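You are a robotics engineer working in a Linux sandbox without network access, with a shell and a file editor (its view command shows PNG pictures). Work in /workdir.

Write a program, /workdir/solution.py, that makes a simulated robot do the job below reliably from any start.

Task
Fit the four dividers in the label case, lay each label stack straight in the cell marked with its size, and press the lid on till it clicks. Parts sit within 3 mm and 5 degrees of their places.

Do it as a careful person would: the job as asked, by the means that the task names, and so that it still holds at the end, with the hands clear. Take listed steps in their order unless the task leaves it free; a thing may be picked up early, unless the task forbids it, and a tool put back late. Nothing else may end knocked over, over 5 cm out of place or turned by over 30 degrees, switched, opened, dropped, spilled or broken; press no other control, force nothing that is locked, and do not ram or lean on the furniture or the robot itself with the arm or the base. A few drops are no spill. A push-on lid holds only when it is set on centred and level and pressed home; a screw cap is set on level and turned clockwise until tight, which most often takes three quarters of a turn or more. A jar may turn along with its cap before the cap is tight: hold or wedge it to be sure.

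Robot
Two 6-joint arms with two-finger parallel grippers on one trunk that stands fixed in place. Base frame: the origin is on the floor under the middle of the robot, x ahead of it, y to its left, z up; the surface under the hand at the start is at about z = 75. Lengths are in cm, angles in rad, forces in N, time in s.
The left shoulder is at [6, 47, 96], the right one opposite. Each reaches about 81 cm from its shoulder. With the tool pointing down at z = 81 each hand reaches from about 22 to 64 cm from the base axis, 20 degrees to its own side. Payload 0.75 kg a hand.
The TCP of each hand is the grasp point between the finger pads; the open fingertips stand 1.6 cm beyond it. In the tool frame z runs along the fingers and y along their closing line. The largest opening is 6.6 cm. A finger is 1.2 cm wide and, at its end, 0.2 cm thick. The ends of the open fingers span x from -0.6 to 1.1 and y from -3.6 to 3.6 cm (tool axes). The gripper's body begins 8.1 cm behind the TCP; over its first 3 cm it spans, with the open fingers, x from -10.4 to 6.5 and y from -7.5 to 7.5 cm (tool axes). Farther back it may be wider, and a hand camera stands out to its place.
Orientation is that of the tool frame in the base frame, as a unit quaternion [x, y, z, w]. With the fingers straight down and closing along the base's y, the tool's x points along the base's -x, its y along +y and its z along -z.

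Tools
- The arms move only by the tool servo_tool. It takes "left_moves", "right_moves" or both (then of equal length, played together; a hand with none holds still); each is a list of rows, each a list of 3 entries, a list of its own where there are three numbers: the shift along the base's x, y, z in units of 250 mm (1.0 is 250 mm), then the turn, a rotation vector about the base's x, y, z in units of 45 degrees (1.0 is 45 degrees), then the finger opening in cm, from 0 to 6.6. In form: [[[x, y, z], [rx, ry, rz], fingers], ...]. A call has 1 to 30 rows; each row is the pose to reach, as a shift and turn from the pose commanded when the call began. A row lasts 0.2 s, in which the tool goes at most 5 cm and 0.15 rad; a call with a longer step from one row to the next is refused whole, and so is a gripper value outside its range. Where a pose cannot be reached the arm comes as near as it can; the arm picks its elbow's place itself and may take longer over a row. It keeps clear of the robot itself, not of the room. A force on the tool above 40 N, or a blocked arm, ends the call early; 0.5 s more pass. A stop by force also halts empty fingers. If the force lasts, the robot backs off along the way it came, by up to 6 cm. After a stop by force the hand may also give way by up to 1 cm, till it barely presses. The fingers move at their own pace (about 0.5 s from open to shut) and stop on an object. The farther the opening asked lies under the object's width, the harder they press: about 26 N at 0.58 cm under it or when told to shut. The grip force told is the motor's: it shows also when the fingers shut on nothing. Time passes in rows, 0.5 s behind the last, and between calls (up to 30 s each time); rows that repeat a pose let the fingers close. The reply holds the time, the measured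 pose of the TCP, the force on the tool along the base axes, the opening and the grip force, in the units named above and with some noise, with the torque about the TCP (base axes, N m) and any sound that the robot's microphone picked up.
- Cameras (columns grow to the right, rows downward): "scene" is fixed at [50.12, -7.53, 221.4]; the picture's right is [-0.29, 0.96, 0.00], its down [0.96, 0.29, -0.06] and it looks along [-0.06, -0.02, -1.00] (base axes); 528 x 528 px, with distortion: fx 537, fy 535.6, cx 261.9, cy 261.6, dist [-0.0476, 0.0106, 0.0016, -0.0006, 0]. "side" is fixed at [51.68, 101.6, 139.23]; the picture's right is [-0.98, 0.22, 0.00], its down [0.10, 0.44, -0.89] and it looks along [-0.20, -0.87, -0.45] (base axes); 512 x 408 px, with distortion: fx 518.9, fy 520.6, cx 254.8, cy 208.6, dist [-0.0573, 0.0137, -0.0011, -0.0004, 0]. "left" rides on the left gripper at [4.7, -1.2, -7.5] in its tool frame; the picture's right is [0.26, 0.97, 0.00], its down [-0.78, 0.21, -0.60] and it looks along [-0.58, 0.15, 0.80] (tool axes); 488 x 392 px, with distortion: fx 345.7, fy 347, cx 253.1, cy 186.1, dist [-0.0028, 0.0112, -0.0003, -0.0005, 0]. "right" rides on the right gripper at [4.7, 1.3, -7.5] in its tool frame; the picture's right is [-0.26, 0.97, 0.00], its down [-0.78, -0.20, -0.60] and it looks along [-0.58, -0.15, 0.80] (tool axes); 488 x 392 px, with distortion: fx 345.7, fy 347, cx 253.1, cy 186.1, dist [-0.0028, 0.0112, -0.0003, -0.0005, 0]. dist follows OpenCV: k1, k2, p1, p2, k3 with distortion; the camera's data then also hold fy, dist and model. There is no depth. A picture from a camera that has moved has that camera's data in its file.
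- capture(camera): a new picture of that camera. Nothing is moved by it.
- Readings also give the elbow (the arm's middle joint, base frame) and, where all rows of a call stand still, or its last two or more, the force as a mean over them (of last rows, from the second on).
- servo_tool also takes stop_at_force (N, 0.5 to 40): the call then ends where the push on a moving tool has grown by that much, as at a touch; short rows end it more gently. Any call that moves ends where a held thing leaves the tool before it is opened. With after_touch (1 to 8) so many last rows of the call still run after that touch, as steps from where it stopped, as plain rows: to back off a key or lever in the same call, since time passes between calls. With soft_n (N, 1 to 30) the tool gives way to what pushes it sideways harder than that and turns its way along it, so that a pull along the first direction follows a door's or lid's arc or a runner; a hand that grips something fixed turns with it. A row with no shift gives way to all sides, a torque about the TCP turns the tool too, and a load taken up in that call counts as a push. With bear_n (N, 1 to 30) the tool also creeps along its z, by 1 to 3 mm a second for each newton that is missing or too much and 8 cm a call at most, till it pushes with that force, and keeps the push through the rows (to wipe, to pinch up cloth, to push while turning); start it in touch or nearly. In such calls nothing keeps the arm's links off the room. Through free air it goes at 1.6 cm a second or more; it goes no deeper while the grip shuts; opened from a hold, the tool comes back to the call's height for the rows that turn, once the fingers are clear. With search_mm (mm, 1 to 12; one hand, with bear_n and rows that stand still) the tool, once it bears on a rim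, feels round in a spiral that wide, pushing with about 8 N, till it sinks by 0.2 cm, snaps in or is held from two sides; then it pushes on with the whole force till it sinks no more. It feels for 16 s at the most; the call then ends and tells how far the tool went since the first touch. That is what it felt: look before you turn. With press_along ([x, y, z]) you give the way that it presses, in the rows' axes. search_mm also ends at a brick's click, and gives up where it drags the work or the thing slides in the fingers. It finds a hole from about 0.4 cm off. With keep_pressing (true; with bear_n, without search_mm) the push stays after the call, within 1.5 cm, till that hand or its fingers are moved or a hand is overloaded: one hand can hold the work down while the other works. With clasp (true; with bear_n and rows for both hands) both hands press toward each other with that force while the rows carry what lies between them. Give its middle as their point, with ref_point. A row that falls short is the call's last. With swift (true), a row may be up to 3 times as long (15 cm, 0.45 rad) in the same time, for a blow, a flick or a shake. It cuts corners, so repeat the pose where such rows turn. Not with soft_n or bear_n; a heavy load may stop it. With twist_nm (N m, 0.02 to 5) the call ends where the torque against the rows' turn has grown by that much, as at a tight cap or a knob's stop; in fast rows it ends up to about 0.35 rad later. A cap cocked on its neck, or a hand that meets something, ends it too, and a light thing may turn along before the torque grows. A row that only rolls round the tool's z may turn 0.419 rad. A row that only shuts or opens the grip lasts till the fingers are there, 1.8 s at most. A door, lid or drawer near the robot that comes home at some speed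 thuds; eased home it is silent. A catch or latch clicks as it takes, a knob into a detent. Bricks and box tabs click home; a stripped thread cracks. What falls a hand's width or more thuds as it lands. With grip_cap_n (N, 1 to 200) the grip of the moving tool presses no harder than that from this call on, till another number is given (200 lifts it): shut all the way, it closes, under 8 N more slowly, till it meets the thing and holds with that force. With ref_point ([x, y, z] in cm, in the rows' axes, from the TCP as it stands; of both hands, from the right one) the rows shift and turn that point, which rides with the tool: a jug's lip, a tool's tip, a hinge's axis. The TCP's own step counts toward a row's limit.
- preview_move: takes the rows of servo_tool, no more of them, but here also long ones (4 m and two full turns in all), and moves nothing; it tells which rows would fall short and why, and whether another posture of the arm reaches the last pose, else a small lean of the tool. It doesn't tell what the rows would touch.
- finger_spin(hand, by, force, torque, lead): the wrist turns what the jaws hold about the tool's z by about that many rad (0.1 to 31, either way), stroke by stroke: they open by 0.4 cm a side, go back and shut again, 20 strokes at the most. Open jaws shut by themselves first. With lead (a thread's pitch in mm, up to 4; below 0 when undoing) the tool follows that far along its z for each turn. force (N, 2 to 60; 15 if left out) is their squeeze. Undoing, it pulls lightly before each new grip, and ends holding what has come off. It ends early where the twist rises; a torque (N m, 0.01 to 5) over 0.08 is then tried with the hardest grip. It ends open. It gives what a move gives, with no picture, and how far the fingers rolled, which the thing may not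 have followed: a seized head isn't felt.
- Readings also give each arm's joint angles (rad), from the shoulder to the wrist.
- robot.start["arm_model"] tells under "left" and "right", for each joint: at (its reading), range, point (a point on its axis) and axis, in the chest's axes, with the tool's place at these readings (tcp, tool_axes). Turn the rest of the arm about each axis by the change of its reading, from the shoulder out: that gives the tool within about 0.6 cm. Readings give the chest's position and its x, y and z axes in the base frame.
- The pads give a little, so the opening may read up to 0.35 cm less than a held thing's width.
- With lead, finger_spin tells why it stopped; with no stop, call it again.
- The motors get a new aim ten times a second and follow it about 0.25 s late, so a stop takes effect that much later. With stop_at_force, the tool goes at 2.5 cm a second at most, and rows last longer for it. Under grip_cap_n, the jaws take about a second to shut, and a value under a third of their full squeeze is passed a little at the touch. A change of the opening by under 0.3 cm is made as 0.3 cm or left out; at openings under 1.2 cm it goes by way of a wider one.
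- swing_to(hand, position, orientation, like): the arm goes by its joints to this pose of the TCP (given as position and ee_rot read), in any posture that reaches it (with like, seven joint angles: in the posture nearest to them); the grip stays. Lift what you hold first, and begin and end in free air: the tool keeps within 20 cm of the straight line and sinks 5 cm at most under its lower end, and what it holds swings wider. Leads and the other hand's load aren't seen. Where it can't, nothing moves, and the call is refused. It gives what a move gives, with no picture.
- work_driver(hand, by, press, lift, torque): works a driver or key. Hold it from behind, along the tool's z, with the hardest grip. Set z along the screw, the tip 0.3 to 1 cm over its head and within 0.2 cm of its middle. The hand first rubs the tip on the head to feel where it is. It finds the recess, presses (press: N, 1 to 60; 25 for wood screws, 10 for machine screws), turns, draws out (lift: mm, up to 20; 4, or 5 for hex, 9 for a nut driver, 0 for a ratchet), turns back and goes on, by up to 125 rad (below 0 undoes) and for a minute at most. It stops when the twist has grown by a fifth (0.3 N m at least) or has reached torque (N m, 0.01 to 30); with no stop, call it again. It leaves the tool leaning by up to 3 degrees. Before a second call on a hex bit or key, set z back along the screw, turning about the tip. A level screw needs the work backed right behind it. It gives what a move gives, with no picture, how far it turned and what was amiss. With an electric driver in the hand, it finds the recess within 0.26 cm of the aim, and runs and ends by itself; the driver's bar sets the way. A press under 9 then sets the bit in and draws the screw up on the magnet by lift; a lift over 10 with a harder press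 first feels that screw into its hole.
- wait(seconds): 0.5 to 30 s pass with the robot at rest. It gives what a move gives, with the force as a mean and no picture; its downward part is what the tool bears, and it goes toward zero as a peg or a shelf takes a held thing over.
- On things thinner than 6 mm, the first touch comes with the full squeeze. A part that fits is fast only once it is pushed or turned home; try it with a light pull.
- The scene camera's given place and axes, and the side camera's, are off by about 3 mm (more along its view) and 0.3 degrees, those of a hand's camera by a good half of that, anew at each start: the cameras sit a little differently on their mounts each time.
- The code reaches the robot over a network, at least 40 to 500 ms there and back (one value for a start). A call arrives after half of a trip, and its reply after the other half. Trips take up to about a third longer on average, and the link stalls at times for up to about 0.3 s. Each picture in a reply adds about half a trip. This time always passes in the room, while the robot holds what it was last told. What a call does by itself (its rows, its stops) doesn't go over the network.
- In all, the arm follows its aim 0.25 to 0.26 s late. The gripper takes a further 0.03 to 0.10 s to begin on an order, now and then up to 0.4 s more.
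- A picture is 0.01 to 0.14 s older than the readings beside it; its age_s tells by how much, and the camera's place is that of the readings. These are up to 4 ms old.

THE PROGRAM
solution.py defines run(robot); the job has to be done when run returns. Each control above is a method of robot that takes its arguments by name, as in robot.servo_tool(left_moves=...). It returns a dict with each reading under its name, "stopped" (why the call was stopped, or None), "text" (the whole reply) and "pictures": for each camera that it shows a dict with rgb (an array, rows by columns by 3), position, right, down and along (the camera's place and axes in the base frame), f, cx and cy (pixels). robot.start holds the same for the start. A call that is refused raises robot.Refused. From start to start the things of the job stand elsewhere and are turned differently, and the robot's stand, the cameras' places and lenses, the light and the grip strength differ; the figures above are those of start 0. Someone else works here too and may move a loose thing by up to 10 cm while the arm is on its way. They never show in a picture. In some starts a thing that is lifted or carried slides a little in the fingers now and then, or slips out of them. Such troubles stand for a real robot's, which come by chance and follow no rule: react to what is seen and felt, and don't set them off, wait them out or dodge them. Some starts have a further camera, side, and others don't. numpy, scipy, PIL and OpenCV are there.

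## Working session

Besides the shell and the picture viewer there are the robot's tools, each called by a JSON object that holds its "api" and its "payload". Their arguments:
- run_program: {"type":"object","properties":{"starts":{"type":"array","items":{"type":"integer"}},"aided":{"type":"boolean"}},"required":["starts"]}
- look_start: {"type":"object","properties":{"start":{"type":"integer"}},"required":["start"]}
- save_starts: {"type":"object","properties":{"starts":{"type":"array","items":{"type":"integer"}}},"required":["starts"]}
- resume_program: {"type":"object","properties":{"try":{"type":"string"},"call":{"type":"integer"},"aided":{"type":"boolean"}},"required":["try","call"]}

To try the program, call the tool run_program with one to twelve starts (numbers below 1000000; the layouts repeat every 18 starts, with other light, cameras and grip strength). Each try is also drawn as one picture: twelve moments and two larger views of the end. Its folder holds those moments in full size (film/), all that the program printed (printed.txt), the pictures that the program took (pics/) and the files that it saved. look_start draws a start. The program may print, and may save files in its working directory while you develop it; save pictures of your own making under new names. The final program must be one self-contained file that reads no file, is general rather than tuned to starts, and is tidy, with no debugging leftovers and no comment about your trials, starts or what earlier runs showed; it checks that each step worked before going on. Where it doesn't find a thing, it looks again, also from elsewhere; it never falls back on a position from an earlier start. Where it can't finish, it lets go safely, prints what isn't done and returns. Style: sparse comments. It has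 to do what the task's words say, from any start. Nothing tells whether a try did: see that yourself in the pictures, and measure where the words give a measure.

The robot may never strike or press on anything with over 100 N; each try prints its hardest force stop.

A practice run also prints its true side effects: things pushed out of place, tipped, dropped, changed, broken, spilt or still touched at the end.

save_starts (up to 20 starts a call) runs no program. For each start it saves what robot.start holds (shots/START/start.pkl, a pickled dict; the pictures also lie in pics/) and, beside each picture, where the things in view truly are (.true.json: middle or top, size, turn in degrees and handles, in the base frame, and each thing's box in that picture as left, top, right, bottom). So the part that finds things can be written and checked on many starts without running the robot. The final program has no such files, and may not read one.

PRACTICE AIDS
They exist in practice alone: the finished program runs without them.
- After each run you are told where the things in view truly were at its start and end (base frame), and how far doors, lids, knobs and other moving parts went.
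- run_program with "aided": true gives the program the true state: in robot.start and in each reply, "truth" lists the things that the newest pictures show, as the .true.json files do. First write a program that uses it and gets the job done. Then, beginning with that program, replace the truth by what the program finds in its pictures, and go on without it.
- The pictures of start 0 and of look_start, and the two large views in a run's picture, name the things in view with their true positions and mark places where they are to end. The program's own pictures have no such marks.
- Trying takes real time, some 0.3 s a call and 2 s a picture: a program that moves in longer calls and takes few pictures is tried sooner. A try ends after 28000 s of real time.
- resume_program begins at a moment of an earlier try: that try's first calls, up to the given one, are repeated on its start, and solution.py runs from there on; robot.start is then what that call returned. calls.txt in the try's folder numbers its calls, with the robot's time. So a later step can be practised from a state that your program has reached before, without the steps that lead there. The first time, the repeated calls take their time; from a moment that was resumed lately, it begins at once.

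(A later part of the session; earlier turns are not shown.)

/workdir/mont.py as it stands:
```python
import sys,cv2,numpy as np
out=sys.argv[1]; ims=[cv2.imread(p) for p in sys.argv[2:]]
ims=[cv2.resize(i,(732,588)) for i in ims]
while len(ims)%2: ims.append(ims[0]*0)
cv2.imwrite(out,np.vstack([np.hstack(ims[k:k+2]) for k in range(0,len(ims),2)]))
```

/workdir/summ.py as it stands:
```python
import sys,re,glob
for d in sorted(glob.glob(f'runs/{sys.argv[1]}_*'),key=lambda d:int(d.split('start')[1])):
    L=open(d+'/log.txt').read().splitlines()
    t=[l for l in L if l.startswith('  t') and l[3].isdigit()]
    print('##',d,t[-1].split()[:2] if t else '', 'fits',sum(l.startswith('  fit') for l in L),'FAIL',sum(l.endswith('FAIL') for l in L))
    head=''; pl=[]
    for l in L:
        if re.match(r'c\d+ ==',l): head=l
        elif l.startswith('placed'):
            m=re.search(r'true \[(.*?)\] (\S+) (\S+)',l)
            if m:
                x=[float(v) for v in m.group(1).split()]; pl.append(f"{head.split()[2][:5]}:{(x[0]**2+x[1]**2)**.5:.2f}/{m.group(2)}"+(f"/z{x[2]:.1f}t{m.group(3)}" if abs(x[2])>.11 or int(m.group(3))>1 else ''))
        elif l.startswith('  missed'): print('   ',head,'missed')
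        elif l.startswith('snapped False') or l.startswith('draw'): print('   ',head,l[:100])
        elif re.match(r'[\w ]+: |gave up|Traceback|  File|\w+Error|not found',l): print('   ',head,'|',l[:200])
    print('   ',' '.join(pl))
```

{"api": "run_program", "payload": {"starts": [3008,3009,3010,3011,3012,3013,3014,3015,3016,3017], "aided": true}}

```text
start 3008: the program ran to its end; ended at 644 s after 440 calls; force stops 0; side effects: none; picture: runs/029_start3008/film.png
truly, at the start (base frame, cm): label case middle [36.3, -11.4, 76.5], turned -91.0 degrees; long divider middle [33.3, -27.2, 76.4], turned 4.0 degrees; short divider middle [33.6, -30.7, 76.4], turned 4.0 degrees; long divider middle [33.9, -34.2, 76.4], turned 4.0 degrees; short divider middle [34.1, -37.7, 76.4], turned 4.0 degrees; label stack middle [34.9, 5.5, 76.5], turned -88.0 degrees; label stack middle [29.5, 22.0, 76.5], turned -95.0 degrees; label stack middle [41.4, 13.6, 76.5], turned -94.0 degrees; label stack middle [28.8, 5.9, 76.5], turned -99.0 degrees; label stack middle [41.7, 21.7, 76.5], turned -85.0 degrees; label stack middle [41.0, 5.3, 76.5], turned -96.0 degrees; label stack middle [35.6, 21.8, 76.5], turned -86.0 degrees; label stack middle [29.2, 13.8, 76.5], turned -88.0 degrees; label stack middle [35.3, 13.7, 76.5], turned -93.0 degrees; case lid middle [35.2, -51.3, 77.0], turned -86.0 degrees; label stack tray middle [35.3, 13.7, 75.6], turned -92.0 degrees
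truly, at the end (base frame, cm): label case middle [37.7, -11.3, 76.5], turned -93.0 degrees; long divider middle [40.2, -11.4, 76.4], turned -93.0 degrees; short divider middle [37.8, -8.2, 76.4], turned -3.0 degrees; long divider middle [35.1, -11.1, 76.4], turned -93.0 degrees; short divider middle [37.5, -14.3, 76.4], turned -3.0 degrees; label stack middle [43.0, -5.4, 76.5], turned -93.0 degrees; label stack middle [42.8, -11.5, 76.5], turned -93.0 degrees; label stack middle [42.4, -17.5, 76.5], turned -93.0 degrees; label stack middle [37.9, -5.1, 76.5], turned -93.0 degrees; label stack middle [37.7, -11.2, 76.5], turned -93.0 degrees; label stack middle [37.5, -17.3, 76.5], turned -93.0 degrees; label stack middle [32.9, -5.0, 76.5], turned -93.0 degrees; label stack middle [32.6, -10.9, 76.5], turned -93.0 degrees; label stack middle [32.3, -17.1, 76.5], turned -93.0 degrees; case lid middle [37.7, -11.3, 79.0], turned -93.0 degrees; label stack tray middle [35.3, 13.7, 75.6], turned -92.0 degrees

start 3009: the program ran to its end; ended at 603 s after 453 calls; force stops 0; side effects: none; picture: runs/029_start3009/film.png
truly, at the start (base frame, cm): label case middle [43.6, -15.9, 76.5], turned -96.0 degrees; long divider middle [43.8, -32.1, 76.4], turned 0.0 degrees; short divider middle [43.8, -35.6, 76.4], turned 0.0 degrees; long divider middle [43.8, -39.1, 76.4], turned 0.0 degrees; short divider middle [43.8, -42.6, 76.4], turned 0.0 degrees; label stack middle [42.9, 1.3, 76.5], turned -83.0 degrees; label stack middle [36.0, 17.3, 76.5], turned -90.0 degrees; label stack middle [48.6, 10.0, 76.5], turned -89.0 degrees; label stack middle [36.8, 1.2, 76.5], turned -94.0 degrees; label stack middle [48.2, 18.1, 76.5], turned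 -80.0 degrees; label stack middle [49.0, 1.7, 76.5], turned -91.0 degrees; label stack middle [42.1, 17.6, 76.5], turned -81.0 degrees; label stack middle [36.4, 9.1, 76.5], turned -82.0 degrees; label stack middle [42.5, 9.6, 76.5], turned -87.0 degrees; case lid middle [43.8, -56.2, 77.0], turned -90.0 degrees; label stack tray middle [42.5, 9.5, 75.6], turned -87.0 degrees
truly, at the end (base frame, cm): label case middle [42.6, -15.7, 76.5], turned -99.0 degrees; long divider middle [45.2, -16.1, 76.4], turned -99.0 degrees; short divider middle [43.1, -12.6, 76.4], turned -9.0 degrees; long divider middle [40.1, -15.2, 76.4], turned -99.0 degrees; short divider middle [42.1, -18.6, 76.4], turned -9.0 degrees; label stack middle [48.6, -10.4, 76.5], turned -99.0 degrees; label stack middle [47.6, -16.4, 76.5], turned -99.0 degrees; label stack middle [46.6, -22.4, 76.5], turned -99.0 degrees; label stack middle [43.5, -9.7, 76.5], turned -99.0 degrees; label stack middle [42.8, -15.5, 76.5], turned -99.0 degrees; label stack middle [41.6, -21.7, 76.5], turned -99.0 degrees; label stack middle [38.6, -8.9, 76.5], turned -99.0 degrees; label stack middle [37.5, -14.8, 76.5], turned -99.0 degrees; label stack middle [36.6, -20.9, 76.5], turned -99.0 degrees; case lid middle [42.6, -15.7, 79.0], turned -99.0 degrees

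start 3010: the program ran to its end; ended at 828 s after 592 calls; force stops 0; side effects: none; picture: runs/029_start3010/film.png
truly, at the start (base frame, cm): label case middle [52.3, -11.8, 76.5], turned -94.0 degrees; long divider middle [50.7, -26.8, 76.4], turned -1.0 degrees; short divider middle [50.7, -30.3, 76.4], turned -1.0 degrees; long divider middle [50.6, -33.8, 76.4], turned -1.0 degrees; short divider middle [50.6, -37.3, 76.4], turned -1.0 degrees; label stack middle [48.9, 5.8, 76.5], turned -82.0 degrees; label stack middle [41.9, 21.7, 76.5], turned -90.0 degrees; label stack middle [54.6, 14.5, 76.5], turned -88.0 degrees; label stack middle [42.8, 5.6, 76.5], turned -93.0 degrees; label stack middle [54.1, 22.6, 76.5], turned -80.0 degrees; label stack middle [55.0, 6.2, 76.5], turned -90.0 degrees; label stack middle [48.0, 22.1, 76.5], turned -80.0 degrees; label stack middle [42.4, 13.5, 76.5], turned -82.0 degrees; label stack middle [48.5, 14.0, 76.5], turned -87.0 degrees; case lid middle [50.4, -50.9, 77.0], turned -91.0 degrees; label stack tray middle [48.5, 14.0, 75.6], turned -87.0 degrees
truly, at the end (base frame, cm): label case middle [50.1, -11.7, 76.5], turned -97.0 degrees; long divider middle [52.7, -12.0, 76.4], turned -97.0 degrees; short divider middle [50.5, -8.7, 76.4], turned -7.0 degrees; long divider middle [47.6, -11.5, 76.4], turned -97.0 degrees; short divider middle [49.8, -14.8, 76.4], turned -6.0 degrees; label stack middle [55.9, -6.2, 76.5], turned -97.0 degrees; label stack middle [55.1, -12.3, 76.5], turned -96.0 degrees; label stack middle [54.5, -18.3, 76.5], turned -97.0 degrees; label stack middle [50.8, -5.7, 76.5], turned -97.0 degrees; label stack middle [50.3, -11.7, 76.5], turned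 -97.0 degrees; label stack middle [49.4, -17.8, 76.5], turned -97.0 degrees; label stack middle [45.9, -5.0, 76.5], turned -96.0 degrees; label stack middle [45.1, -11.2, 76.5], turned -97.0 degrees; label stack middle [44.3, -17.1, 76.5], turned -97.0 degrees; case lid middle [50.1, -11.7, 79.0], turned -97.0 degrees

start 3011: the program ran to its end; ended at 818 s after 503 calls; force stops 0; side effects: none; picture: runs/029_start3011/film.png
truly, at the start (base frame, cm): label case middle [50.5, -6.0, 76.5], turned -90.0 degrees; long divider middle [51.2, -20.6, 76.4], turned -1.0 degrees; short divider middle [51.2, -24.1, 76.4], turned -1.0 degrees; long divider middle [51.1, -27.6, 76.4], turned -1.0 degrees; short divider middle [51.1, -31.1, 76.4], turned -1.0 degrees; label stack middle [50.3, 10.4, 76.5], turned -88.0 degrees; label stack middle [44.8, 27.0, 76.5], turned -95.0 degrees; label stack middle [56.7, 18.6, 76.5], turned -94.0 degrees; label stack middle [44.2, 10.8, 76.5], turned -98.0 degrees; label stack middle [57.0, 26.7, 76.5], turned -85.0 degrees; label stack middle [56.4, 10.3, 76.5], turned -96.0 degrees; label stack middle [50.9, 26.8, 76.5], turned -85.0 degrees; label stack middle [44.5, 18.7, 76.5], turned -87.0 degrees; label stack middle [50.6, 18.7, 76.5], turned -92.0 degrees; case lid middle [50.9, -44.7, 77.0], turned -91.0 degrees; label stack tray middle [50.6, 18.7, 75.6], turned -92.0 degrees
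truly, at the end (base frame, cm): label case middle [44.1, -5.9, 76.5], turned -93.0 degrees; long divider middle [46.7, -6.1, 76.4], turned -93.0 degrees; short divider middle [44.3, -2.9, 76.4], turned -3.0 degrees; long divider middle [41.6, -5.8, 76.4], turned -93.0 degrees; short divider middle [43.9, -9.0, 76.4], turned -3.0 degrees; label stack middle [49.5, -0.1, 76.5], turned -93.0 degrees; label stack middle [49.2, -6.2, 76.5], turned -94.0 degrees; label stack middle [48.8, -12.3, 76.5], turned -93.0 degrees; label stack middle [44.3, 0.0, 76.5], turned -94.0 degrees; label stack middle [44.0, -5.9, 76.5], turned -93.0 degrees; label stack middle [43.6, -12.1, 76.5], turned -93.0 degrees; label stack middle [39.4, 0.3, 76.5], turned -93.0 degrees; label stack middle [39.0, -5.6, 76.5], turned -93.0 degrees; label stack middle [38.5, -11.7, 76.5], turned -94.0 degrees; case lid middle [44.1, -5.9, 79.0], turned -93.0 degrees

start 3012: the program ran to its end; ended at 615 s after 433 calls; force stops 0; side effects: none; picture: runs/029_start3012/film.png
truly, at the start (base frame, cm): label case middle [41.8, -1.1, 76.5], turned -91.0 degrees; long divider middle [46.5, -17.1, 76.4], turned -3.0 degrees; short divider middle [46.3, -20.6, 76.4], turned -3.0 degrees; long divider middle [46.1, -24.1, 76.4], turned -3.0 degrees; short divider middle [45.9, -27.6, 76.4], turned -3.0 degrees; label stack middle [42.9, 16.0, 76.5], turned -91.0 degrees; label stack middle [38.3, 32.8, 76.5], turned -98.0 degrees; label stack middle [49.7, 23.8, 76.5], turned -97.0 degrees; label stack middle [36.8, 16.7, 76.5], turned -101.0 degrees; label stack middle [50.5, 31.9, 76.5], turned -88.0 degrees; label stack middle [49.0, 15.5, 76.5], turned -99.0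 degrees; label stack middle [44.4, 32.3, 76.5], turned -88.0 degrees; label stack middle [37.6, 24.6, 76.5], turned -90.0 degrees; label stack middle [43.6, 24.2, 76.5], turned -95.0 degrees; case lid middle [45.1, -41.2, 77.0], turned -93.0 degrees; label stack tray middle [43.6, 24.2, 75.6], turned -95.0 degrees
truly, at the end (base frame, cm): label case middle [40.5, -1.2, 76.5], turned -93.0 degrees; long divider middle [43.0, -1.3, 76.4], turned -93.0 degrees; short divider middle [40.6, 1.9, 76.4], turned -3.0 degrees; long divider middle [38.0, -1.0, 76.4], turned -93.0 degrees; short divider middle [40.4, -4.2, 76.4], turned -3.0 degrees; label stack middle [45.7, 4.7, 76.5], turned -93.0 degrees; label stack middle [45.5, -1.4, 76.5], turned -93.0 degrees; label stack middle [45.2, -7.6, 76.5], turned -94.0 degrees; label stack middle [40.7, 4.9, 76.5], turned -93.0 degrees; label stack middle [40.6, -1.3, 76.5], turned -92.0 degrees; label stack middle [40.2, -7.2, 76.5], turned -92.0 degrees; label stack middle [35.7, 5.1, 76.5], turned -93.0 degrees; label stack middle [35.4, -0.9, 76.5], turned -93.0 degrees; label stack middle [35.0, -7.0, 76.5], turned -93.0 degrees; case lid middle [40.5, -1.2, 79.0], turned -93.0 degrees

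start 3013: the program ran to its end; ended at 784 s after 508 calls; force stops 0; side effects: none; picture: runs/029_start3013/film.png
truly, at the start (base frame, cm): label case middle [50.5, -15.3, 76.5], turned -86.0 degrees; long divider middle [49.1, -30.8, 76.4], turned 1.0 degrees; short divider middle [49.2, -34.3, 76.4], turned 1.0 degrees; long divider middle [49.3, -37.8, 76.4], turned 1.0 degrees; short divider middle [49.3, -41.3, 76.4], turned 1.0 degrees; label stack middle [48.8, 1.3, 76.5], turned -86.0 degrees; label stack middle [42.7, 17.6, 76.5], turned -93.0 degrees; label stack middle [54.9, 9.7, 76.5], turned -92.0 degrees; label stack middle [42.7, 1.4, 76.5], turned -96.0 degrees; label stack middle [54.9, 17.8, 76.5], turned -83.0 degrees; label stack middle [54.9, 1.3, 76.5], turned -94.0 degrees; label stack middle [48.8, 17.6, 76.5], turned -83.0 degrees; label stack middle [42.7, 9.3, 76.5], turned -85.0 degrees; label stack middle [48.8, 9.5, 76.5], turned -90.0 degrees; case lid middle [49.6, -54.8, 77.0], turned -89.0 degrees; label stack tray middle [48.8, 9.5, 75.6], turned -90.0 degrees
truly, at the end (base frame, cm): label case middle [49.6, -15.5, 76.5], turned -87.0 degrees; long divider middle [52.1, -15.3, 76.4], turned -87.0 degrees; short divider middle [49.5, -12.4, 76.4], turned 3.0 degrees; long divider middle [47.0, -15.6, 76.4], turned -87.0 degrees; short divider middle [49.7, -18.5, 76.4], turned 3.0 degrees; label stack middle [54.2, -9.1, 76.5], turned -87.0 degrees; label stack middle [54.6, -15.2, 76.5], turned -87.0 degrees; label stack middle [54.8, -21.3, 76.5], turned -87.0 degrees; label stack middle [49.1, -9.3, 76.5], turned -87.0 degrees; label stack middle [49.5, -15.4, 76.5], turned -88.0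 degrees; label stack middle [49.9, -21.6, 76.5], turned -88.0 degrees; label stack middle [44.3, -9.6, 76.5], turned -87.0 degrees; label stack middle [44.4, -15.8, 76.5], turned -88.0 degrees; label stack middle [44.8, -21.8, 76.5], turned -87.0 degrees; case lid middle [49.6, -15.5, 79.0], turned -87.0 degrees

start 3014: the program ran to its end; ended at 535 s after 261 calls; force stops 0; side effects: none; picture: runs/029_start3014/film.png
truly, at the start (base frame, cm): label case middle [42.8, -6.0, 76.5], turned -88.0 degrees; long divider middle [39.5, -21.7, 76.4], turned -3.0 degrees; short divider middle [39.4, -25.2, 76.4], turned -3.0 degrees; long divider middle [39.2, -28.7, 76.4], turned -3.0 degrees; short divider middle [39.0, -32.2, 76.4], turned -3.0 degrees; label stack middle [38.6, 10.7, 76.5], turned -88.0 degrees; label stack middle [33.2, 27.3, 76.5], turned -96.0 degrees; label stack middle [45.1, 18.8, 76.5], turned -94.0 degrees; label stack middle [32.5, 11.2, 76.5], turned -99.0 degrees; label stack middle [45.4, 26.9, 76.5], turned -86.0 degrees; label stack middle [44.7, 10.5, 76.5], turned -96.0 degrees; label stack middle [39.3, 27.1, 76.5], turned -86.0 degrees; label stack middle [32.9, 19.1, 76.5], turned -88.0 degrees; label stack middle [39.0, 19.0, 76.5], turned -93.0 degrees; case lid middle [38.4, -45.7, 77.0], turned -93.0 degrees; label stack tray middle [39.0, 19.0, 75.6], turned -93.0 degrees
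truly, at the end (base frame, cm): label case middle [41.5, -6.1, 76.5], turned -91.0 degrees; long divider middle [44.1, -6.2, 76.4], turned -91.0 degrees; short divider middle [41.6, -3.0, 76.4], turned -1.0 degrees; long divider middle [39.0, -6.1, 76.4], turned -91.0 degrees; short divider middle [41.5, -9.2, 76.4], turned -1.0 degrees; label stack middle [38.6, 10.7, 76.5], turned -88.0 degrees; label stack middle [33.2, 27.3, 76.5], turned -96.0 degrees; label stack middle [45.1, 18.8, 76.5], turned -94.0 degrees; label stack middle [41.6, 0.0, 76.5], turned -91.0 degrees; label stack middle [45.4, 26.9, 76.5], turned -86.0 degrees; label stack middle [44.7, 10.5, 76.5], turned -96.0 degrees; label stack middle [39.3, 27.1, 76.5], turned -86.0 degrees; label stack middle [32.9, 19.1, 76.5], turned -88.0 degrees; label stack middle [39.0, 19.0, 76.5], turned -93.0 degrees; case lid middle [38.4, -45.9, 77.0], turned -93.0 degrees; label stack tray middle [39.0, 18.9, 75.6], turned -93.0 degrees

start 3015: the program ran to its end; ended at 683 s after 422 calls; force stops 0; side effects: none; picture: runs/029_start3015/film.png
truly, at the start (base frame, cm): label case middle [48.1, -23.0, 76.5], turned -88.0 degrees; long divider middle [45.5, -38.3, 76.4], turned -2.0 degrees; short divider middle [45.3, -41.8, 76.4], turned -2.0 degrees; long divider middle [45.2, -45.3, 76.4], turned -2.0 degrees; short divider middle [45.1, -48.8, 76.4], turned -2.0 degrees; label stack middle [42.5, -3.6, 76.5], turned -84.0 degrees; label stack middle [36.0, 12.5, 76.5], turned -91.0 degrees; label stack middle [48.4, 5.0, 76.5], turned -90.0 degrees; label stack middle [36.4, -3.6, 76.5], turned -95.0 degrees; label stack middle [48.2, 13.1, 76.5], turned -81.0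 degrees; label stack middle [48.6, -3.4, 76.5], turned -92.0 degrees; label stack middle [42.1, 12.7, 76.5], turned -82.0 degrees; label stack middle [36.2, 4.3, 76.5], turned -84.0 degrees; label stack middle [42.3, 4.6, 76.5], turned -88.0 degrees; case lid middle [44.5, -62.4, 77.0], turned -92.0 degrees; label stack tray middle [42.3, 4.6, 75.6], turned -88.0 degrees
truly, at the end (base frame, cm): label case middle [46.2, -23.4, 76.5], turned -91.0 degrees; long divider middle [48.8, -23.4, 76.4], turned -91.0 degrees; short divider middle [46.3, -20.3, 76.4], turned -1.0 degrees; long divider middle [43.7, -23.3, 76.4], turned -91.0 degrees; short divider middle [46.2, -26.4, 76.4], turned -1.0 degrees; label stack middle [51.5, -17.4, 76.5], turned -91.0 degrees; label stack middle [51.3, -23.4, 76.5], turned -91.0 degrees; label stack middle [51.1, -29.5, 76.5], turned -92.0 degrees; label stack middle [46.3, -17.2, 76.5], turned -91.0 degrees; label stack middle [46.2, -23.3, 76.5], turned -91.0 degrees; label stack middle [46.0, -29.4, 76.5], turned -91.0 degrees; label stack middle [41.1, -17.1, 76.5], turned -91.0 degrees; label stack middle [41.1, -23.2, 76.5], turned -91.0 degrees; label stack middle [41.1, -29.4, 76.5], turned -91.0 degrees; case lid middle [46.2, -23.4, 79.0], turned -91.0 degrees

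start 3016: the program ran to its end; ended at 773 s after 506 calls; force stops 0; side effects: none; picture: runs/029_start3016/film.png
truly, at the start (base frame, cm): label case middle [45.4, -16.1, 76.5], turned -89.0 degrees; long divider middle [46.1, -32.0, 76.4], turned -1.0 degrees; short divider middle [46.1, -35.5, 76.4], turned -1.0 degrees; long divider middle [46.0, -39.0, 76.4], turned -1.0 degrees; short divider middle [45.9, -42.5, 76.4], turned -1.0 degrees; label stack middle [41.7, 1.7, 76.5], turned -86.0 degrees; label stack middle [35.7, 18.1, 76.5], turned -93.0 degrees; label stack middle [47.8, 10.1, 76.5], turned -92.0 degrees; label stack middle [35.6, 1.9, 76.5], turned -97.0 degrees; label stack middle [47.9, 18.2, 76.5], turned -83.0 degrees; label stack middle [47.8, 1.8, 76.5], turned -94.0 degrees; label stack middle [41.8, 18.1, 76.5], turned -84.0 degrees; label stack middle [35.6, 9.8, 76.5], turned -86.0 degrees; label stack middle [41.7, 10.0, 76.5], turned -90.0 degrees; case lid middle [45.6, -56.1, 77.0], turned -91.0 degrees; label stack tray middle [41.7, 10.0, 75.6], turned -90.0 degrees
truly, at the end (base frame, cm): label case middle [43.9, -16.2, 76.5], turned -92.0 degrees; long divider middle [46.4, -16.3, 76.4], turned -92.0 degrees; short divider middle [44.0, -13.1, 76.4], turned -2.0 degrees; long divider middle [41.3, -16.1, 76.4], turned -92.0 degrees; short divider middle [43.7, -19.2, 76.4], turned -2.0 degrees; label stack middle [49.2, -10.2, 76.5], turned -92.0 degrees; label stack middle [49.0, -16.4, 76.5], turned -92.0 degrees; label stack middle [48.6, -22.5, 76.5], turned -92.0 degrees; label stack middle [44.1, -10.1, 76.5], turned -92.0 degrees; label stack middle [43.9, -16.1, 76.5], turned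 -92.0 degrees; label stack middle [43.6, -22.2, 76.5], turned -92.0 degrees; label stack middle [38.9, -9.9, 76.5], turned -92.0 degrees; label stack middle [38.7, -16.1, 76.5], turned -93.0 degrees; label stack middle [38.5, -22.1, 76.5], turned -92.0 degrees; case lid middle [43.9, -16.2, 79.0], turned -92.0 degrees

start 3017: the program ran to its end; ended at 875 s after 506 calls; force stops 0; side effects: none; picture: runs/029_start3017/film.png
truly, at the start (base frame, cm): label case middle [50.0, -11.8, 76.5], turned -96.0 degrees; long divider middle [49.4, -28.3, 76.4], turned 1.0 degrees; short divider middle [49.5, -31.8, 76.4], turned 1.0 degrees; long divider middle [49.6, -35.3, 76.4], turned 1.0 degrees; short divider middle [49.6, -38.8, 76.4], turned 1.0 degrees; label stack middle [49.5, 5.7, 76.5], turned -89.0 degrees; label stack middle [44.4, 22.4, 76.5], turned -97.0 degrees; label stack middle [56.1, 13.7, 76.5], turned -95.0 degrees; label stack middle [43.4, 6.2, 76.5], turned -100.0 degrees; label stack middle [56.6, 21.8, 76.5], turned -87.0 degrees; label stack middle [55.5, 5.4, 76.5], turned -97.0 degrees; label stack middle [50.5, 22.0, 76.5], turned -87.0 degrees; label stack middle [43.9, 14.1, 76.5], turned -89.0 degrees; label stack middle [50.0, 13.9, 76.5], turned -94.0 degrees; case lid middle [49.9, -52.4, 77.0], turned -89.0 degrees; label stack tray middle [50.0, 13.9, 75.6], turned -94.0 degrees
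truly, at the end (base frame, cm): label case middle [48.6, -11.4, 76.5], turned -98.0 degrees; long divider middle [51.1, -11.8, 76.4], turned -98.0 degrees; short divider middle [49.0, -8.4, 76.4], turned -8.0 degrees; long divider middle [46.0, -11.0, 76.4], turned -98.0 degrees; short divider middle [48.1, -14.4, 76.4], turned -8.0 degrees; label stack middle [54.6, -6.1, 76.5], turned -98.0 degrees; label stack middle [53.6, -12.0, 76.5], turned -98.0 degrees; label stack middle [52.8, -18.2, 76.5], turned -98.0 degrees; label stack middle [49.5, -5.3, 76.5], turned -98.0 degrees; label stack middle [48.7, -11.4, 76.5], turned -98.0 degrees; label stack middle [47.7, -17.5, 76.5], turned -98.0 degrees; label stack middle [44.5, -4.6, 76.5], turned -98.0 degrees; label stack middle [43.7, -10.7, 76.5], turned -98.0 degrees; label stack middle [42.8, -16.7, 76.5], turned -98.0 degrees; case lid middle [48.6, -11.4, 79.0], turned -98.0 degrees
```

```bash
cd /workdir && export OMP_NUM_THREADS=1 && python summ.py 029 2>&1 | cut -c1-230; grep -H "^rack\|^lid 0" runs/029*/log.txt | cut -c10-80 | head -40
```

```text
## runs/029_start3008 ['t644', 'c439'] fits 149 FAIL 9
    c219 == 5XL 0 | 5XL: the 5XL is not where it was
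    XL:0.12/0 S:0.03/0 5XL:0.10/0 6XL:0.07/0 XXXL:0.22/0 L:0.09/0 M:0.03/0 4XL:0.16/0 XXL:0.10/0 lid:0.00/0
## runs/029_start3009 ['t603', 'c452'] fits 147 FAIL 2
    XL:0.13/0 S:0.03/0 5XL:0.06/0 6XL:0.03/0 XXXL:0.15/0 L:0.09/0 M:0.04/0 4XL:0.09/0 XXL:0.14/0 lid:0.00/0
## runs/029_start3010 ['t828', 'c591'] fits 177 FAIL 3
    c16 == long divider 0 draw -1.0
    c233 == S 0 | S: it lies askew
    c401 == L 0 | L: it lies askew
    XL:0.07/0 S:0.31/-1 S:0.12/0 5XL:0.05/-1 6XL:0.03/0 XXXL:0.07/0 L:0.24/0 L:0.08/0 M:0.18/0 4XL:0.16/0 XXL:0.10/-1 lid:0.00/0
## runs/029_start3011 ['t818', 'c502'] fits 177 FAIL 10
    c15 == long divider 0 draw -5.5
    c73 == long divider 0 | long divider: it does not meet the wall
    c387 == M 0 | M: the M is not where it was
    XL:0.22/0 S:0.03/1 5XL:0.10/0 6XL:0.07/0 XXXL:0.11/0 L:0.06/-1 M:0.03/-1 4XL:0.09/0 XXL:0.10/0 lid:0.00/0
## runs/029_start3012 ['t615', 'c432'] fits 140 FAIL 3
    c100 == short divider 0 missed
    XL:0.15/0 S:0.11/0 5XL:0.07/0 6XL:0.11/0 XXXL:0.02/0 L:0.09/-1 M:0.03/0 4XL:0.16/0 XXL:0.14/0 lid:0.00/0
## runs/029_start3013 ['t784', 'c507'] fits 163 FAIL 0
    c4 == case 0 | case: stopped in row 30 (left hand): the arm was blocked (hand on the other arm); the commanded pose is now the measured one
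    c5 == case 1 | case: stopped in row 30 (left hand): the arm was blocked (hand on the other arm); the commanded pose is now the measured one
    c8 == case 2 | case: stopped in row 30 (left hand): the arm was blocked (hand on the other arm); the commanded pose is now the measured one
    c214 == S 0 | S: it lies askew
    XL:0.08/0 S:0.40/-1 S:0.09/0 5XL:0.17/-1 6XL:0.05/0 XXXL:0.02/-1 L:0.23/0 M:0.12/0 4XL:0.11/0 XXL:0.10/-1 lid:0.00/0
## runs/029_start3014 ['t535', 'c260'] fits 106 FAIL 48
    c205 == S 0 | S: the S is not where it was
    c209 == S 1 | S: the S is not where it was
    c219 == S 2 | S: the S is not where it was
    c227 == S 3 | S: the S is not where it was
    c241 == S 4 | S: the S is not where it was
    c249 == S 5 | S: the S is not where it was
    c249 == S 5 | gave up on the S; not done: L, M, S, XXXL, XXL, 6XL, 5XL, 4XL, lid
    XL:0.01/0
## runs/029_start3015 ['t682', 'c421'] fits 149 FAIL 2
    XL:0.15/0 S:0.01/0 5XL:0.11/0 6XL:0.15/0 XXXL:0.14/0 L:0.13/-1 M:0.09/0 4XL:0.16/0 XXL:0.10/0 lid:0.00/0
## runs/029_start3016 ['t772', 'c505'] fits 164 FAIL 0
    c222 == 5XL 0 | 5XL: it lies askew
    c322 == L 0 | L: it lies askew
    XL:0.01/0 S:0.08/0 5XL:0.20/0 5XL:0.08/0 6XL:0.02/0 XXXL:0.01/0 L:0.58/0 L:0.09/0 M:0.10/0 4XL:0.04/0 XXL:0.10/0 lid:0.00/0
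## runs/029_start3017 ['t874', 'c505'] fits 168 FAIL 3
    XL:0.16/0 S:0.03/0 5XL:0.05/0 6XL:0.13/0 XXXL:0.16/-1 L:0.11/-1 M:0.18/0 4XL:0.05/0 XXL:0.14/0 lid:0.00/0
start3008/log.txt:rack 0.84 [ 33.5 -32.5] 4.5
start3008/log.txt:lid 0.85 [ 34.75 -50.75] 6.0
start3009/log.txt:rack 0.89 [ 43.5  -37.25] 0.0
start3009/log.txt:lid 0.84 [ 43.75 -55.25] 0.0
start3010/log.txt:rack 0.75 [ 50.75 -32.5 ] -1.5
start3010/log.txt:lid 0.87 [ 50.75 -51.25] 0.0
start3011/log.txt:rack 0.76 [ 52.25 -25.25] 0.0
start3011/log.txt:lid 0.85 [ 52.75 -43.25] 0.0
start3011/log.txt:rack 0.74 [ 52.75 -25.25] 0.0
start3012/log.txt:rack 0.8 [ 46.5 -23. ] -3.0
start3012/log.txt:lid 0.86 [ 45.75 -41.5 ] -3.0
start3013/log.txt:rack 0.83 [ 48.75 -37.5 ] 1.5
start3013/log.txt:lid 0.86 [ 49.75 -55.5 ] 0.0
start3014/log.txt:rack 0.74 [ 39.75 -27.25] -3.0
start3014/log.txt:lid 0.88 [ 39.5  -45.75] -3.0
start3015/log.txt:rack 0.7 [ 45.   -43.75] -1.5
start3015/log.txt:lid 0.86 [ 45.   -62.25] -3.0
start3016/log.txt:rack 0.77 [ 45.5 -37.5] -1.5
start3016/log.txt:lid 0.88 [ 45.75 -56.25] -3.0
start3017/log.txt:rack 0.84 [ 49.25 -33.5 ] 1.5
start3017/log.txt:lid 0.88 [ 50. -52.] 3.0
```

```bash
cd /workdir && sed -n '/== S 0/,$p' runs/029_start3014/log.txt | cut -c1-150 | head -90; head -22 runs/029_start3013/log.txt | cut -c1-200
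```

```text
c205 == S 0
  t316 c206 l n6 [38.9 10.5 85.2] err [ 1.2 -1.   6.1] [-0.3 -0.3  0.6] F [ 1. -0.  1.] g 6.6  
  t316 c206 r n1 [ 33.9 -28.4  91.6] err [-1.   0.4  0.4] [ 0.2 -0.1  0.1] F [4. 1. 0.] g 1.31  
  fit55 l S n76 share 0.77 0.65 rms 0.44 sur 4 hue 0.52 
  fit56 l S n76 share 0.36 0.22 rms 0.70 sur 4 hue 0.72 FAIL
  fit57 l S n76 share 0.56 0.32 rms 0.42 sur 6 hue 0.67 
  fit58 l S n76 share 0.84 0.77 rms 0.61 sur 4 hue 0.50 
  fit59 l S n76 share 0.80 0.71 rms 0.46 sur 1 hue 0.52 
  fit60 l S n76 share 0.59 0.40 rms 0.57 sur 1 hue 0.70 
  fit61 l S n76 share 0.56 0.32 rms 0.44 sur 2 hue 0.67 
  fit62 l S n76 share 0.87 0.82 rms 0.64 sur 1 hue 0.50 
  t318 c208 l n4 [39.  11.2 81.2] err [-0.5  0.4  1.1] [-0.3  0.2 -0.2] F [ 1. -0.  1.] g 6.6  
  fit63 l S n76 share 0.75 0.50 rms 0.46 sur 0 hue 0.39 FAIL
  fit64 l S n76 share 0.74 0.50 rms 0.43 sur 0 hue 0.39 FAIL
  fit65 l S n76 share 0.74 0.50 rms 0.49 sur 0 hue 0.39 FAIL
  fit66 l S n76 share 0.57 0.25 rms 0.51 sur 1 hue 0.20 FAIL
  fit67 l S n60 share 0.64 0.14 rms 0.49 sur 1 hue 0.24 FAIL
S: the S is not where it was
  (trouble at call 209 )
c209 == S 1
  t320 c210 l n1 [39.  11.3 81.2] err [0. 0. 0.] [0. 0. 0.] F [-0. -0.  1.] g 6.6  
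  t322 c211 l n6 [39.  11.3 85.1] err [ 0.5 -0.  -0.4] [0.1 0.2 0.1] F [ 0.  0. -3.] g 6.6  
  t338 c214 l n74 [  3.4  21.9 100.5] err [ 4.  -3.6  7.1] [-0.4 -1.4  4.6] F [ 0. -5. -0.] g 6.6  
  t338 c214 r n67 [  3.2 -22.  100.2] err [2.4 2.7 4.8] [ 0.7 -0.4 -0. ] F [1. 3. 2.] g 1.31  
case 0.67 [41.5  -6.75] -3.0
L 1.43 [45.5 17.5] -6.0
M 1.37 [33.75 26.  ] -6.0
S 0.23 [39.    9.75] 6.0
XXXL 1.46 [45.   9.5] -6.0
XXL 1.39 [45.75 25.75] 6.0
6XL 1.27 [39.5  17.75] -6.0
5XL 1.47 [33.25 18.  ] 6.0
4XL 1.13 [39.75 25.75] 6.0
  t354 c218 l n66 [38.3 11.1 83.8] err [-5.4  2.  -7.9] [ 0.6  1.  -0.5] F [ 0. -0.  1.] g 6.6  
  t354 c218 r n66 [ 33.7 -28.9  90.6] err [-3.3 -2.7 -9.7] [-1.   1.1  0.2] F [-0.  1.  2.] g 1.31  
  fit68 l S n76 share 0.74 0.57 rms 0.47 sur 2 hue 0.17 FAIL
  fit69 l S n76 share 0.72 0.51 rms 0.49 sur 2 hue 0.22 FAIL
  fit70 l S n76 share 0.51 0.16 rms 0.52 sur 3 hue 0.33 FAIL
  fit71 l S n76 share 0.74 0.57 rms 0.46 sur 1 hue 0.17 FAIL
  fit72 l S n76 share 0.30 0.17 rms 0.68 sur 5 hue 0.43 FAIL
  fit73 l S n76 share 0.72 0.51 rms 0.50 sur 1 hue 0.22 FAIL
  fit74 l S n76 share 0.51 0.16 rms 0.52 sur 1 hue 0.30 FAIL
S: the S is not where it was
  (trouble at call 219 )
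c219 == S 2
  t372 c222 l n74 [  3.4  21.7 100.4] err [ 4.2 -5.8  6.4] [-0.8 -0.9  4.8] F [-0. -4.  1.] g 6.6  
  t372 c222 r n69 [  3.4 -22.  100.8] err [ 3.5  2.6 10.1] [ 1.  -1.3  0.3] F [-2.  3.  2.] g 1.31  
case 0.67 [41.5  -6.75] -3.0
L 1.43 [45.5 17.5] -6.0
M 1.37 [33.75 26.  ] -6.0
S 0.23 [39.    9.75] 6.0
XXXL 1.46 [45.   9.5] -6.0
XXL 1.39 [45.75 25.75] 6.0
6XL 1.27 [39.5  17.75] -6.0
5XL 1.47 [33.25 18.  ] 6.0
4XL 1.13 [39.75 25.75] 6.0
  t388 c226 l n66 [38.5 11.2 83.8] err [-3.6  2.9 -7.4] [ 0.4  1.1 -0.2] F [ 1. -0.  2.] g 6.6  
  t388 c226 r n66 [ 33.7 -28.8  90.7] err [-2.7 -1.7 -8.3] [-0.8  0.9  0.3] F [1. 1. 2.] g 1.31  
  fit75 l S n76 share 0.69 0.50 rms 0.46 sur 2 hue 0.28 FAIL
  fit76 l S n76 share 0.69 0.50 rms 0.45 sur 2 hue 0.26 FAIL
  fit77 l S n76 share 0.53 0.26 rms 0.50 sur 4 hue 0.15 FAIL
  fit78 l S n76 share 0.69 0.50 rms 0.42 sur 2 hue 0.28 FAIL
  fit79 l S n76 share 0.69 0.50 rms 0.46 sur 1 hue 0.28 FAIL
  fit80 l S n76 share 0.39 0.28 rms 0.51 sur 3 hue 0.46 FAIL
  fit81 l S n76 share 0.69 0.50 rms 0.45 sur 1 hue 0.26 FAIL
  fit82 l S n76 share 0.53 0.23 rms 0.52 sur 2 hue 0.15 FAIL
S: the S is not where it was
  (trouble at call 227 )
c227 == S 3
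  t406 c230 l n74 [  3.3  21.7 100.4] err [ 3.5 -5.8  6.7] [-0.6 -0.9  4.5] F [-0. -5.  0.] g 6.6  
  t406 c230 r n69 [  3.3 -22.  100.5] err [3.4 2.6 7.8] [ 0.7 -0.9 -0. ] F [-1.  4. -1.] g 1.31  
  t411 c231 l n25 [ 40.3  19.  103.3] err [ 0.3 -0.9 -7. ] [ 1.3  1.  -0.3] F [-5.  6. -2.] g 6.6  
case 0.33 [41.25 -6.5 ] -6.0
L 1.18 [45.5 18.5] -6.0
M 1.31 [33.75 27.  ] -6.0
XXXL 1.34 [45.5  10.25] -6.0
XXL 1.45 [46.  26.5] 6.0
  t418 c233 l n27 [  3.8  21.4 100.8] err [ 8.3 -9.  11. ] [1.8 0.  7. ] F [-0. -4.  1.] g 6.6  
  t418 c233 r n1 [  3.  -22.6  99. ] err [ 0.5 -2.7 -7.5] [-1.3 -0.4  0.2] F [-0.  0.  1.] g 1.31  
  t424 c234 l n25 [ 40.3  28.3 102. ] err [-0.8 -0.1 -5.4] [ 1.4  1.1 -0.2] F [-3.  2. -2.] g 6.6  
case 0.43 [41.5 -7.5] -3.0
S 0.26 [49.75  0.  ] -30.0
  t431 c236 l n26 [  4.1  21.7 100.6] err [11.4 -6.4  8.7] [1.1 0.8 8.1] F [ 0. -4.  1.] g 6.6  
  t431 c236 r n1 [  3.  -22.5  99.9] err [-0.2 -1.9  1.8] [ 0.4  0.1 -0.2] F [-0.  1. -2.] g 1.31  
6XL 1.26 [39.5  17.75] -6.0
5XL 1.47 [33.25 18.  ] 6.0
4XL 1.13 [39.75 25.75] 6.0
  t450 c240 r n87 [48.9 -1.  82.6] err [ -3.8  -1.7 -15.7] [-0.8  1.1  0.2] F [-0. -0.  1.] g 6.6  
  t450 c240 l n63 [33.7 32.3 91.2] err [-3.1 -1.  -3.9] [-0.1  1.2  0.1] F [1. 0. 2.] g 6.6  
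  fit83 r S n54 share 0.24 0.23 rms 0.67 sur 8 hue 0.64 FAIL
  t15 c3 l n62 [  3.   22.4 100.3] err [0.3 1.3 5.6] [ 1.2 -1.1  0.2] F [-0. -4.  2.] g 6.6  
  t15 c3 r n62 [  2.9 -22.4 100.3] err [-0.7 -0.8  5.8] [-0.8 -1.  -0.2] F [-0.  4.  1.] g 6.6  
case 0.72 [ 49.5 -15.5] 3.0
c4 == case 0
  t23 c5 r n61 [ 21.6 -12.6  94.9] err [-278.9   51.5   66.3] [ -21.4   61.4 -156.1] F [ 3.  4. -0.] g 6.6 stopped in row 30 (left hand): the arm was blocked (hand on the other arm); the commanded pos
  t23 c5 l n42 [27.1  1.6 94.1] err [-130.8   37.3   37.4] [ 19.  -11.9 -68.2] F [ 1. -5. -1.] g 6.6 stopped in row 30 (left hand): the arm was blocked (hand on the other arm); the commanded pose is n
case: stopped in row 30 (left hand): the arm was blocked (hand on the other arm); the commanded pose is now the measured one
  (trouble at call 5 )
c5 == case 1
  t29 c6 l n21 [  3.1  22.8 101.5] err [ 0.7  5.4 17.5] [0.6 1.8 0.5] F [ 0. -3.  0.] g 6.6  
  t29 c6 r n27 [  2.7 -22.6 100.7] err [-3.1 -3.2 10. ] [-1.3  0.6  1.1] F [-1.  4.  1.] g 6.6  
case 0.72 [ 49.5 -15.5] 3.0
  t36 c8 r n61 [ 21.7 -12.6  95.5] err [-278.4   51.5   71.5] [ -22.3   62.2 -156.9] F [ 2.  1. -1.] g 6.6 stopped in row 30 (left hand): the arm was blocked (hand on the other arm); the commanded pos
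  t36 c8 l n42 [28.6  2.2 94.6] err [-115.3   44.    42.2] [ 18.5 -11.9 -67.5] F [ 2. -4.  0.] g 6.6 stopped in row 30 (left hand): the arm was blocked (hand on the other arm); the commanded pose is n
case: stopped in row 30 (left hand): the arm was blocked (hand on the other arm); the commanded pose is now the measured one
  (trouble at call 8 )
c8 == case 2
  t43 c9 l n21 [  2.5  22.4 101.4] err [-4.6  0.9 16.9] [1.5 1.7 0. ] F [-0. -4.  0.] g 6.6  
  t43 c9 r n27 [  2.7 -22.4 100.7] err [-3.4 -1.1  9.3] [-1.3  0.8  0.5] F [-0.  4.  1.] g 6.6  
case 0.72 [ 49.5 -15.5] 3.0
  t50 c11 r n61 [ 21.8 -12.7  95.4] err [-276.7   50.2   70.8] [ -22.7   62.2 -155.5] F [ 0. -2. -0.] g 6.6 stopped in row 30 (left hand): the arm was blocked (hand on the other arm); the commanded po
  t50 c11 l n42 [28.2  1.9 94.8] err [-119.4   40.7   43.9] [ 19.  -11.6 -68. ] F [ 1. -1.  0.] g 6.6 stopped in row 30 (left hand): the arm was blocked (hand on the other arm); the commanded pose is 
```

```bash
cd /workdir && python mont.py m1.png runs/029_start3014/fits/062.jpg runs/029_start3014/fits/063.jpg runs/029_start3014/fits/068.jpg $(ls runs/029_start3014/pics/*scene.png | sed -n 5p)
```

```text
(no output)
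```

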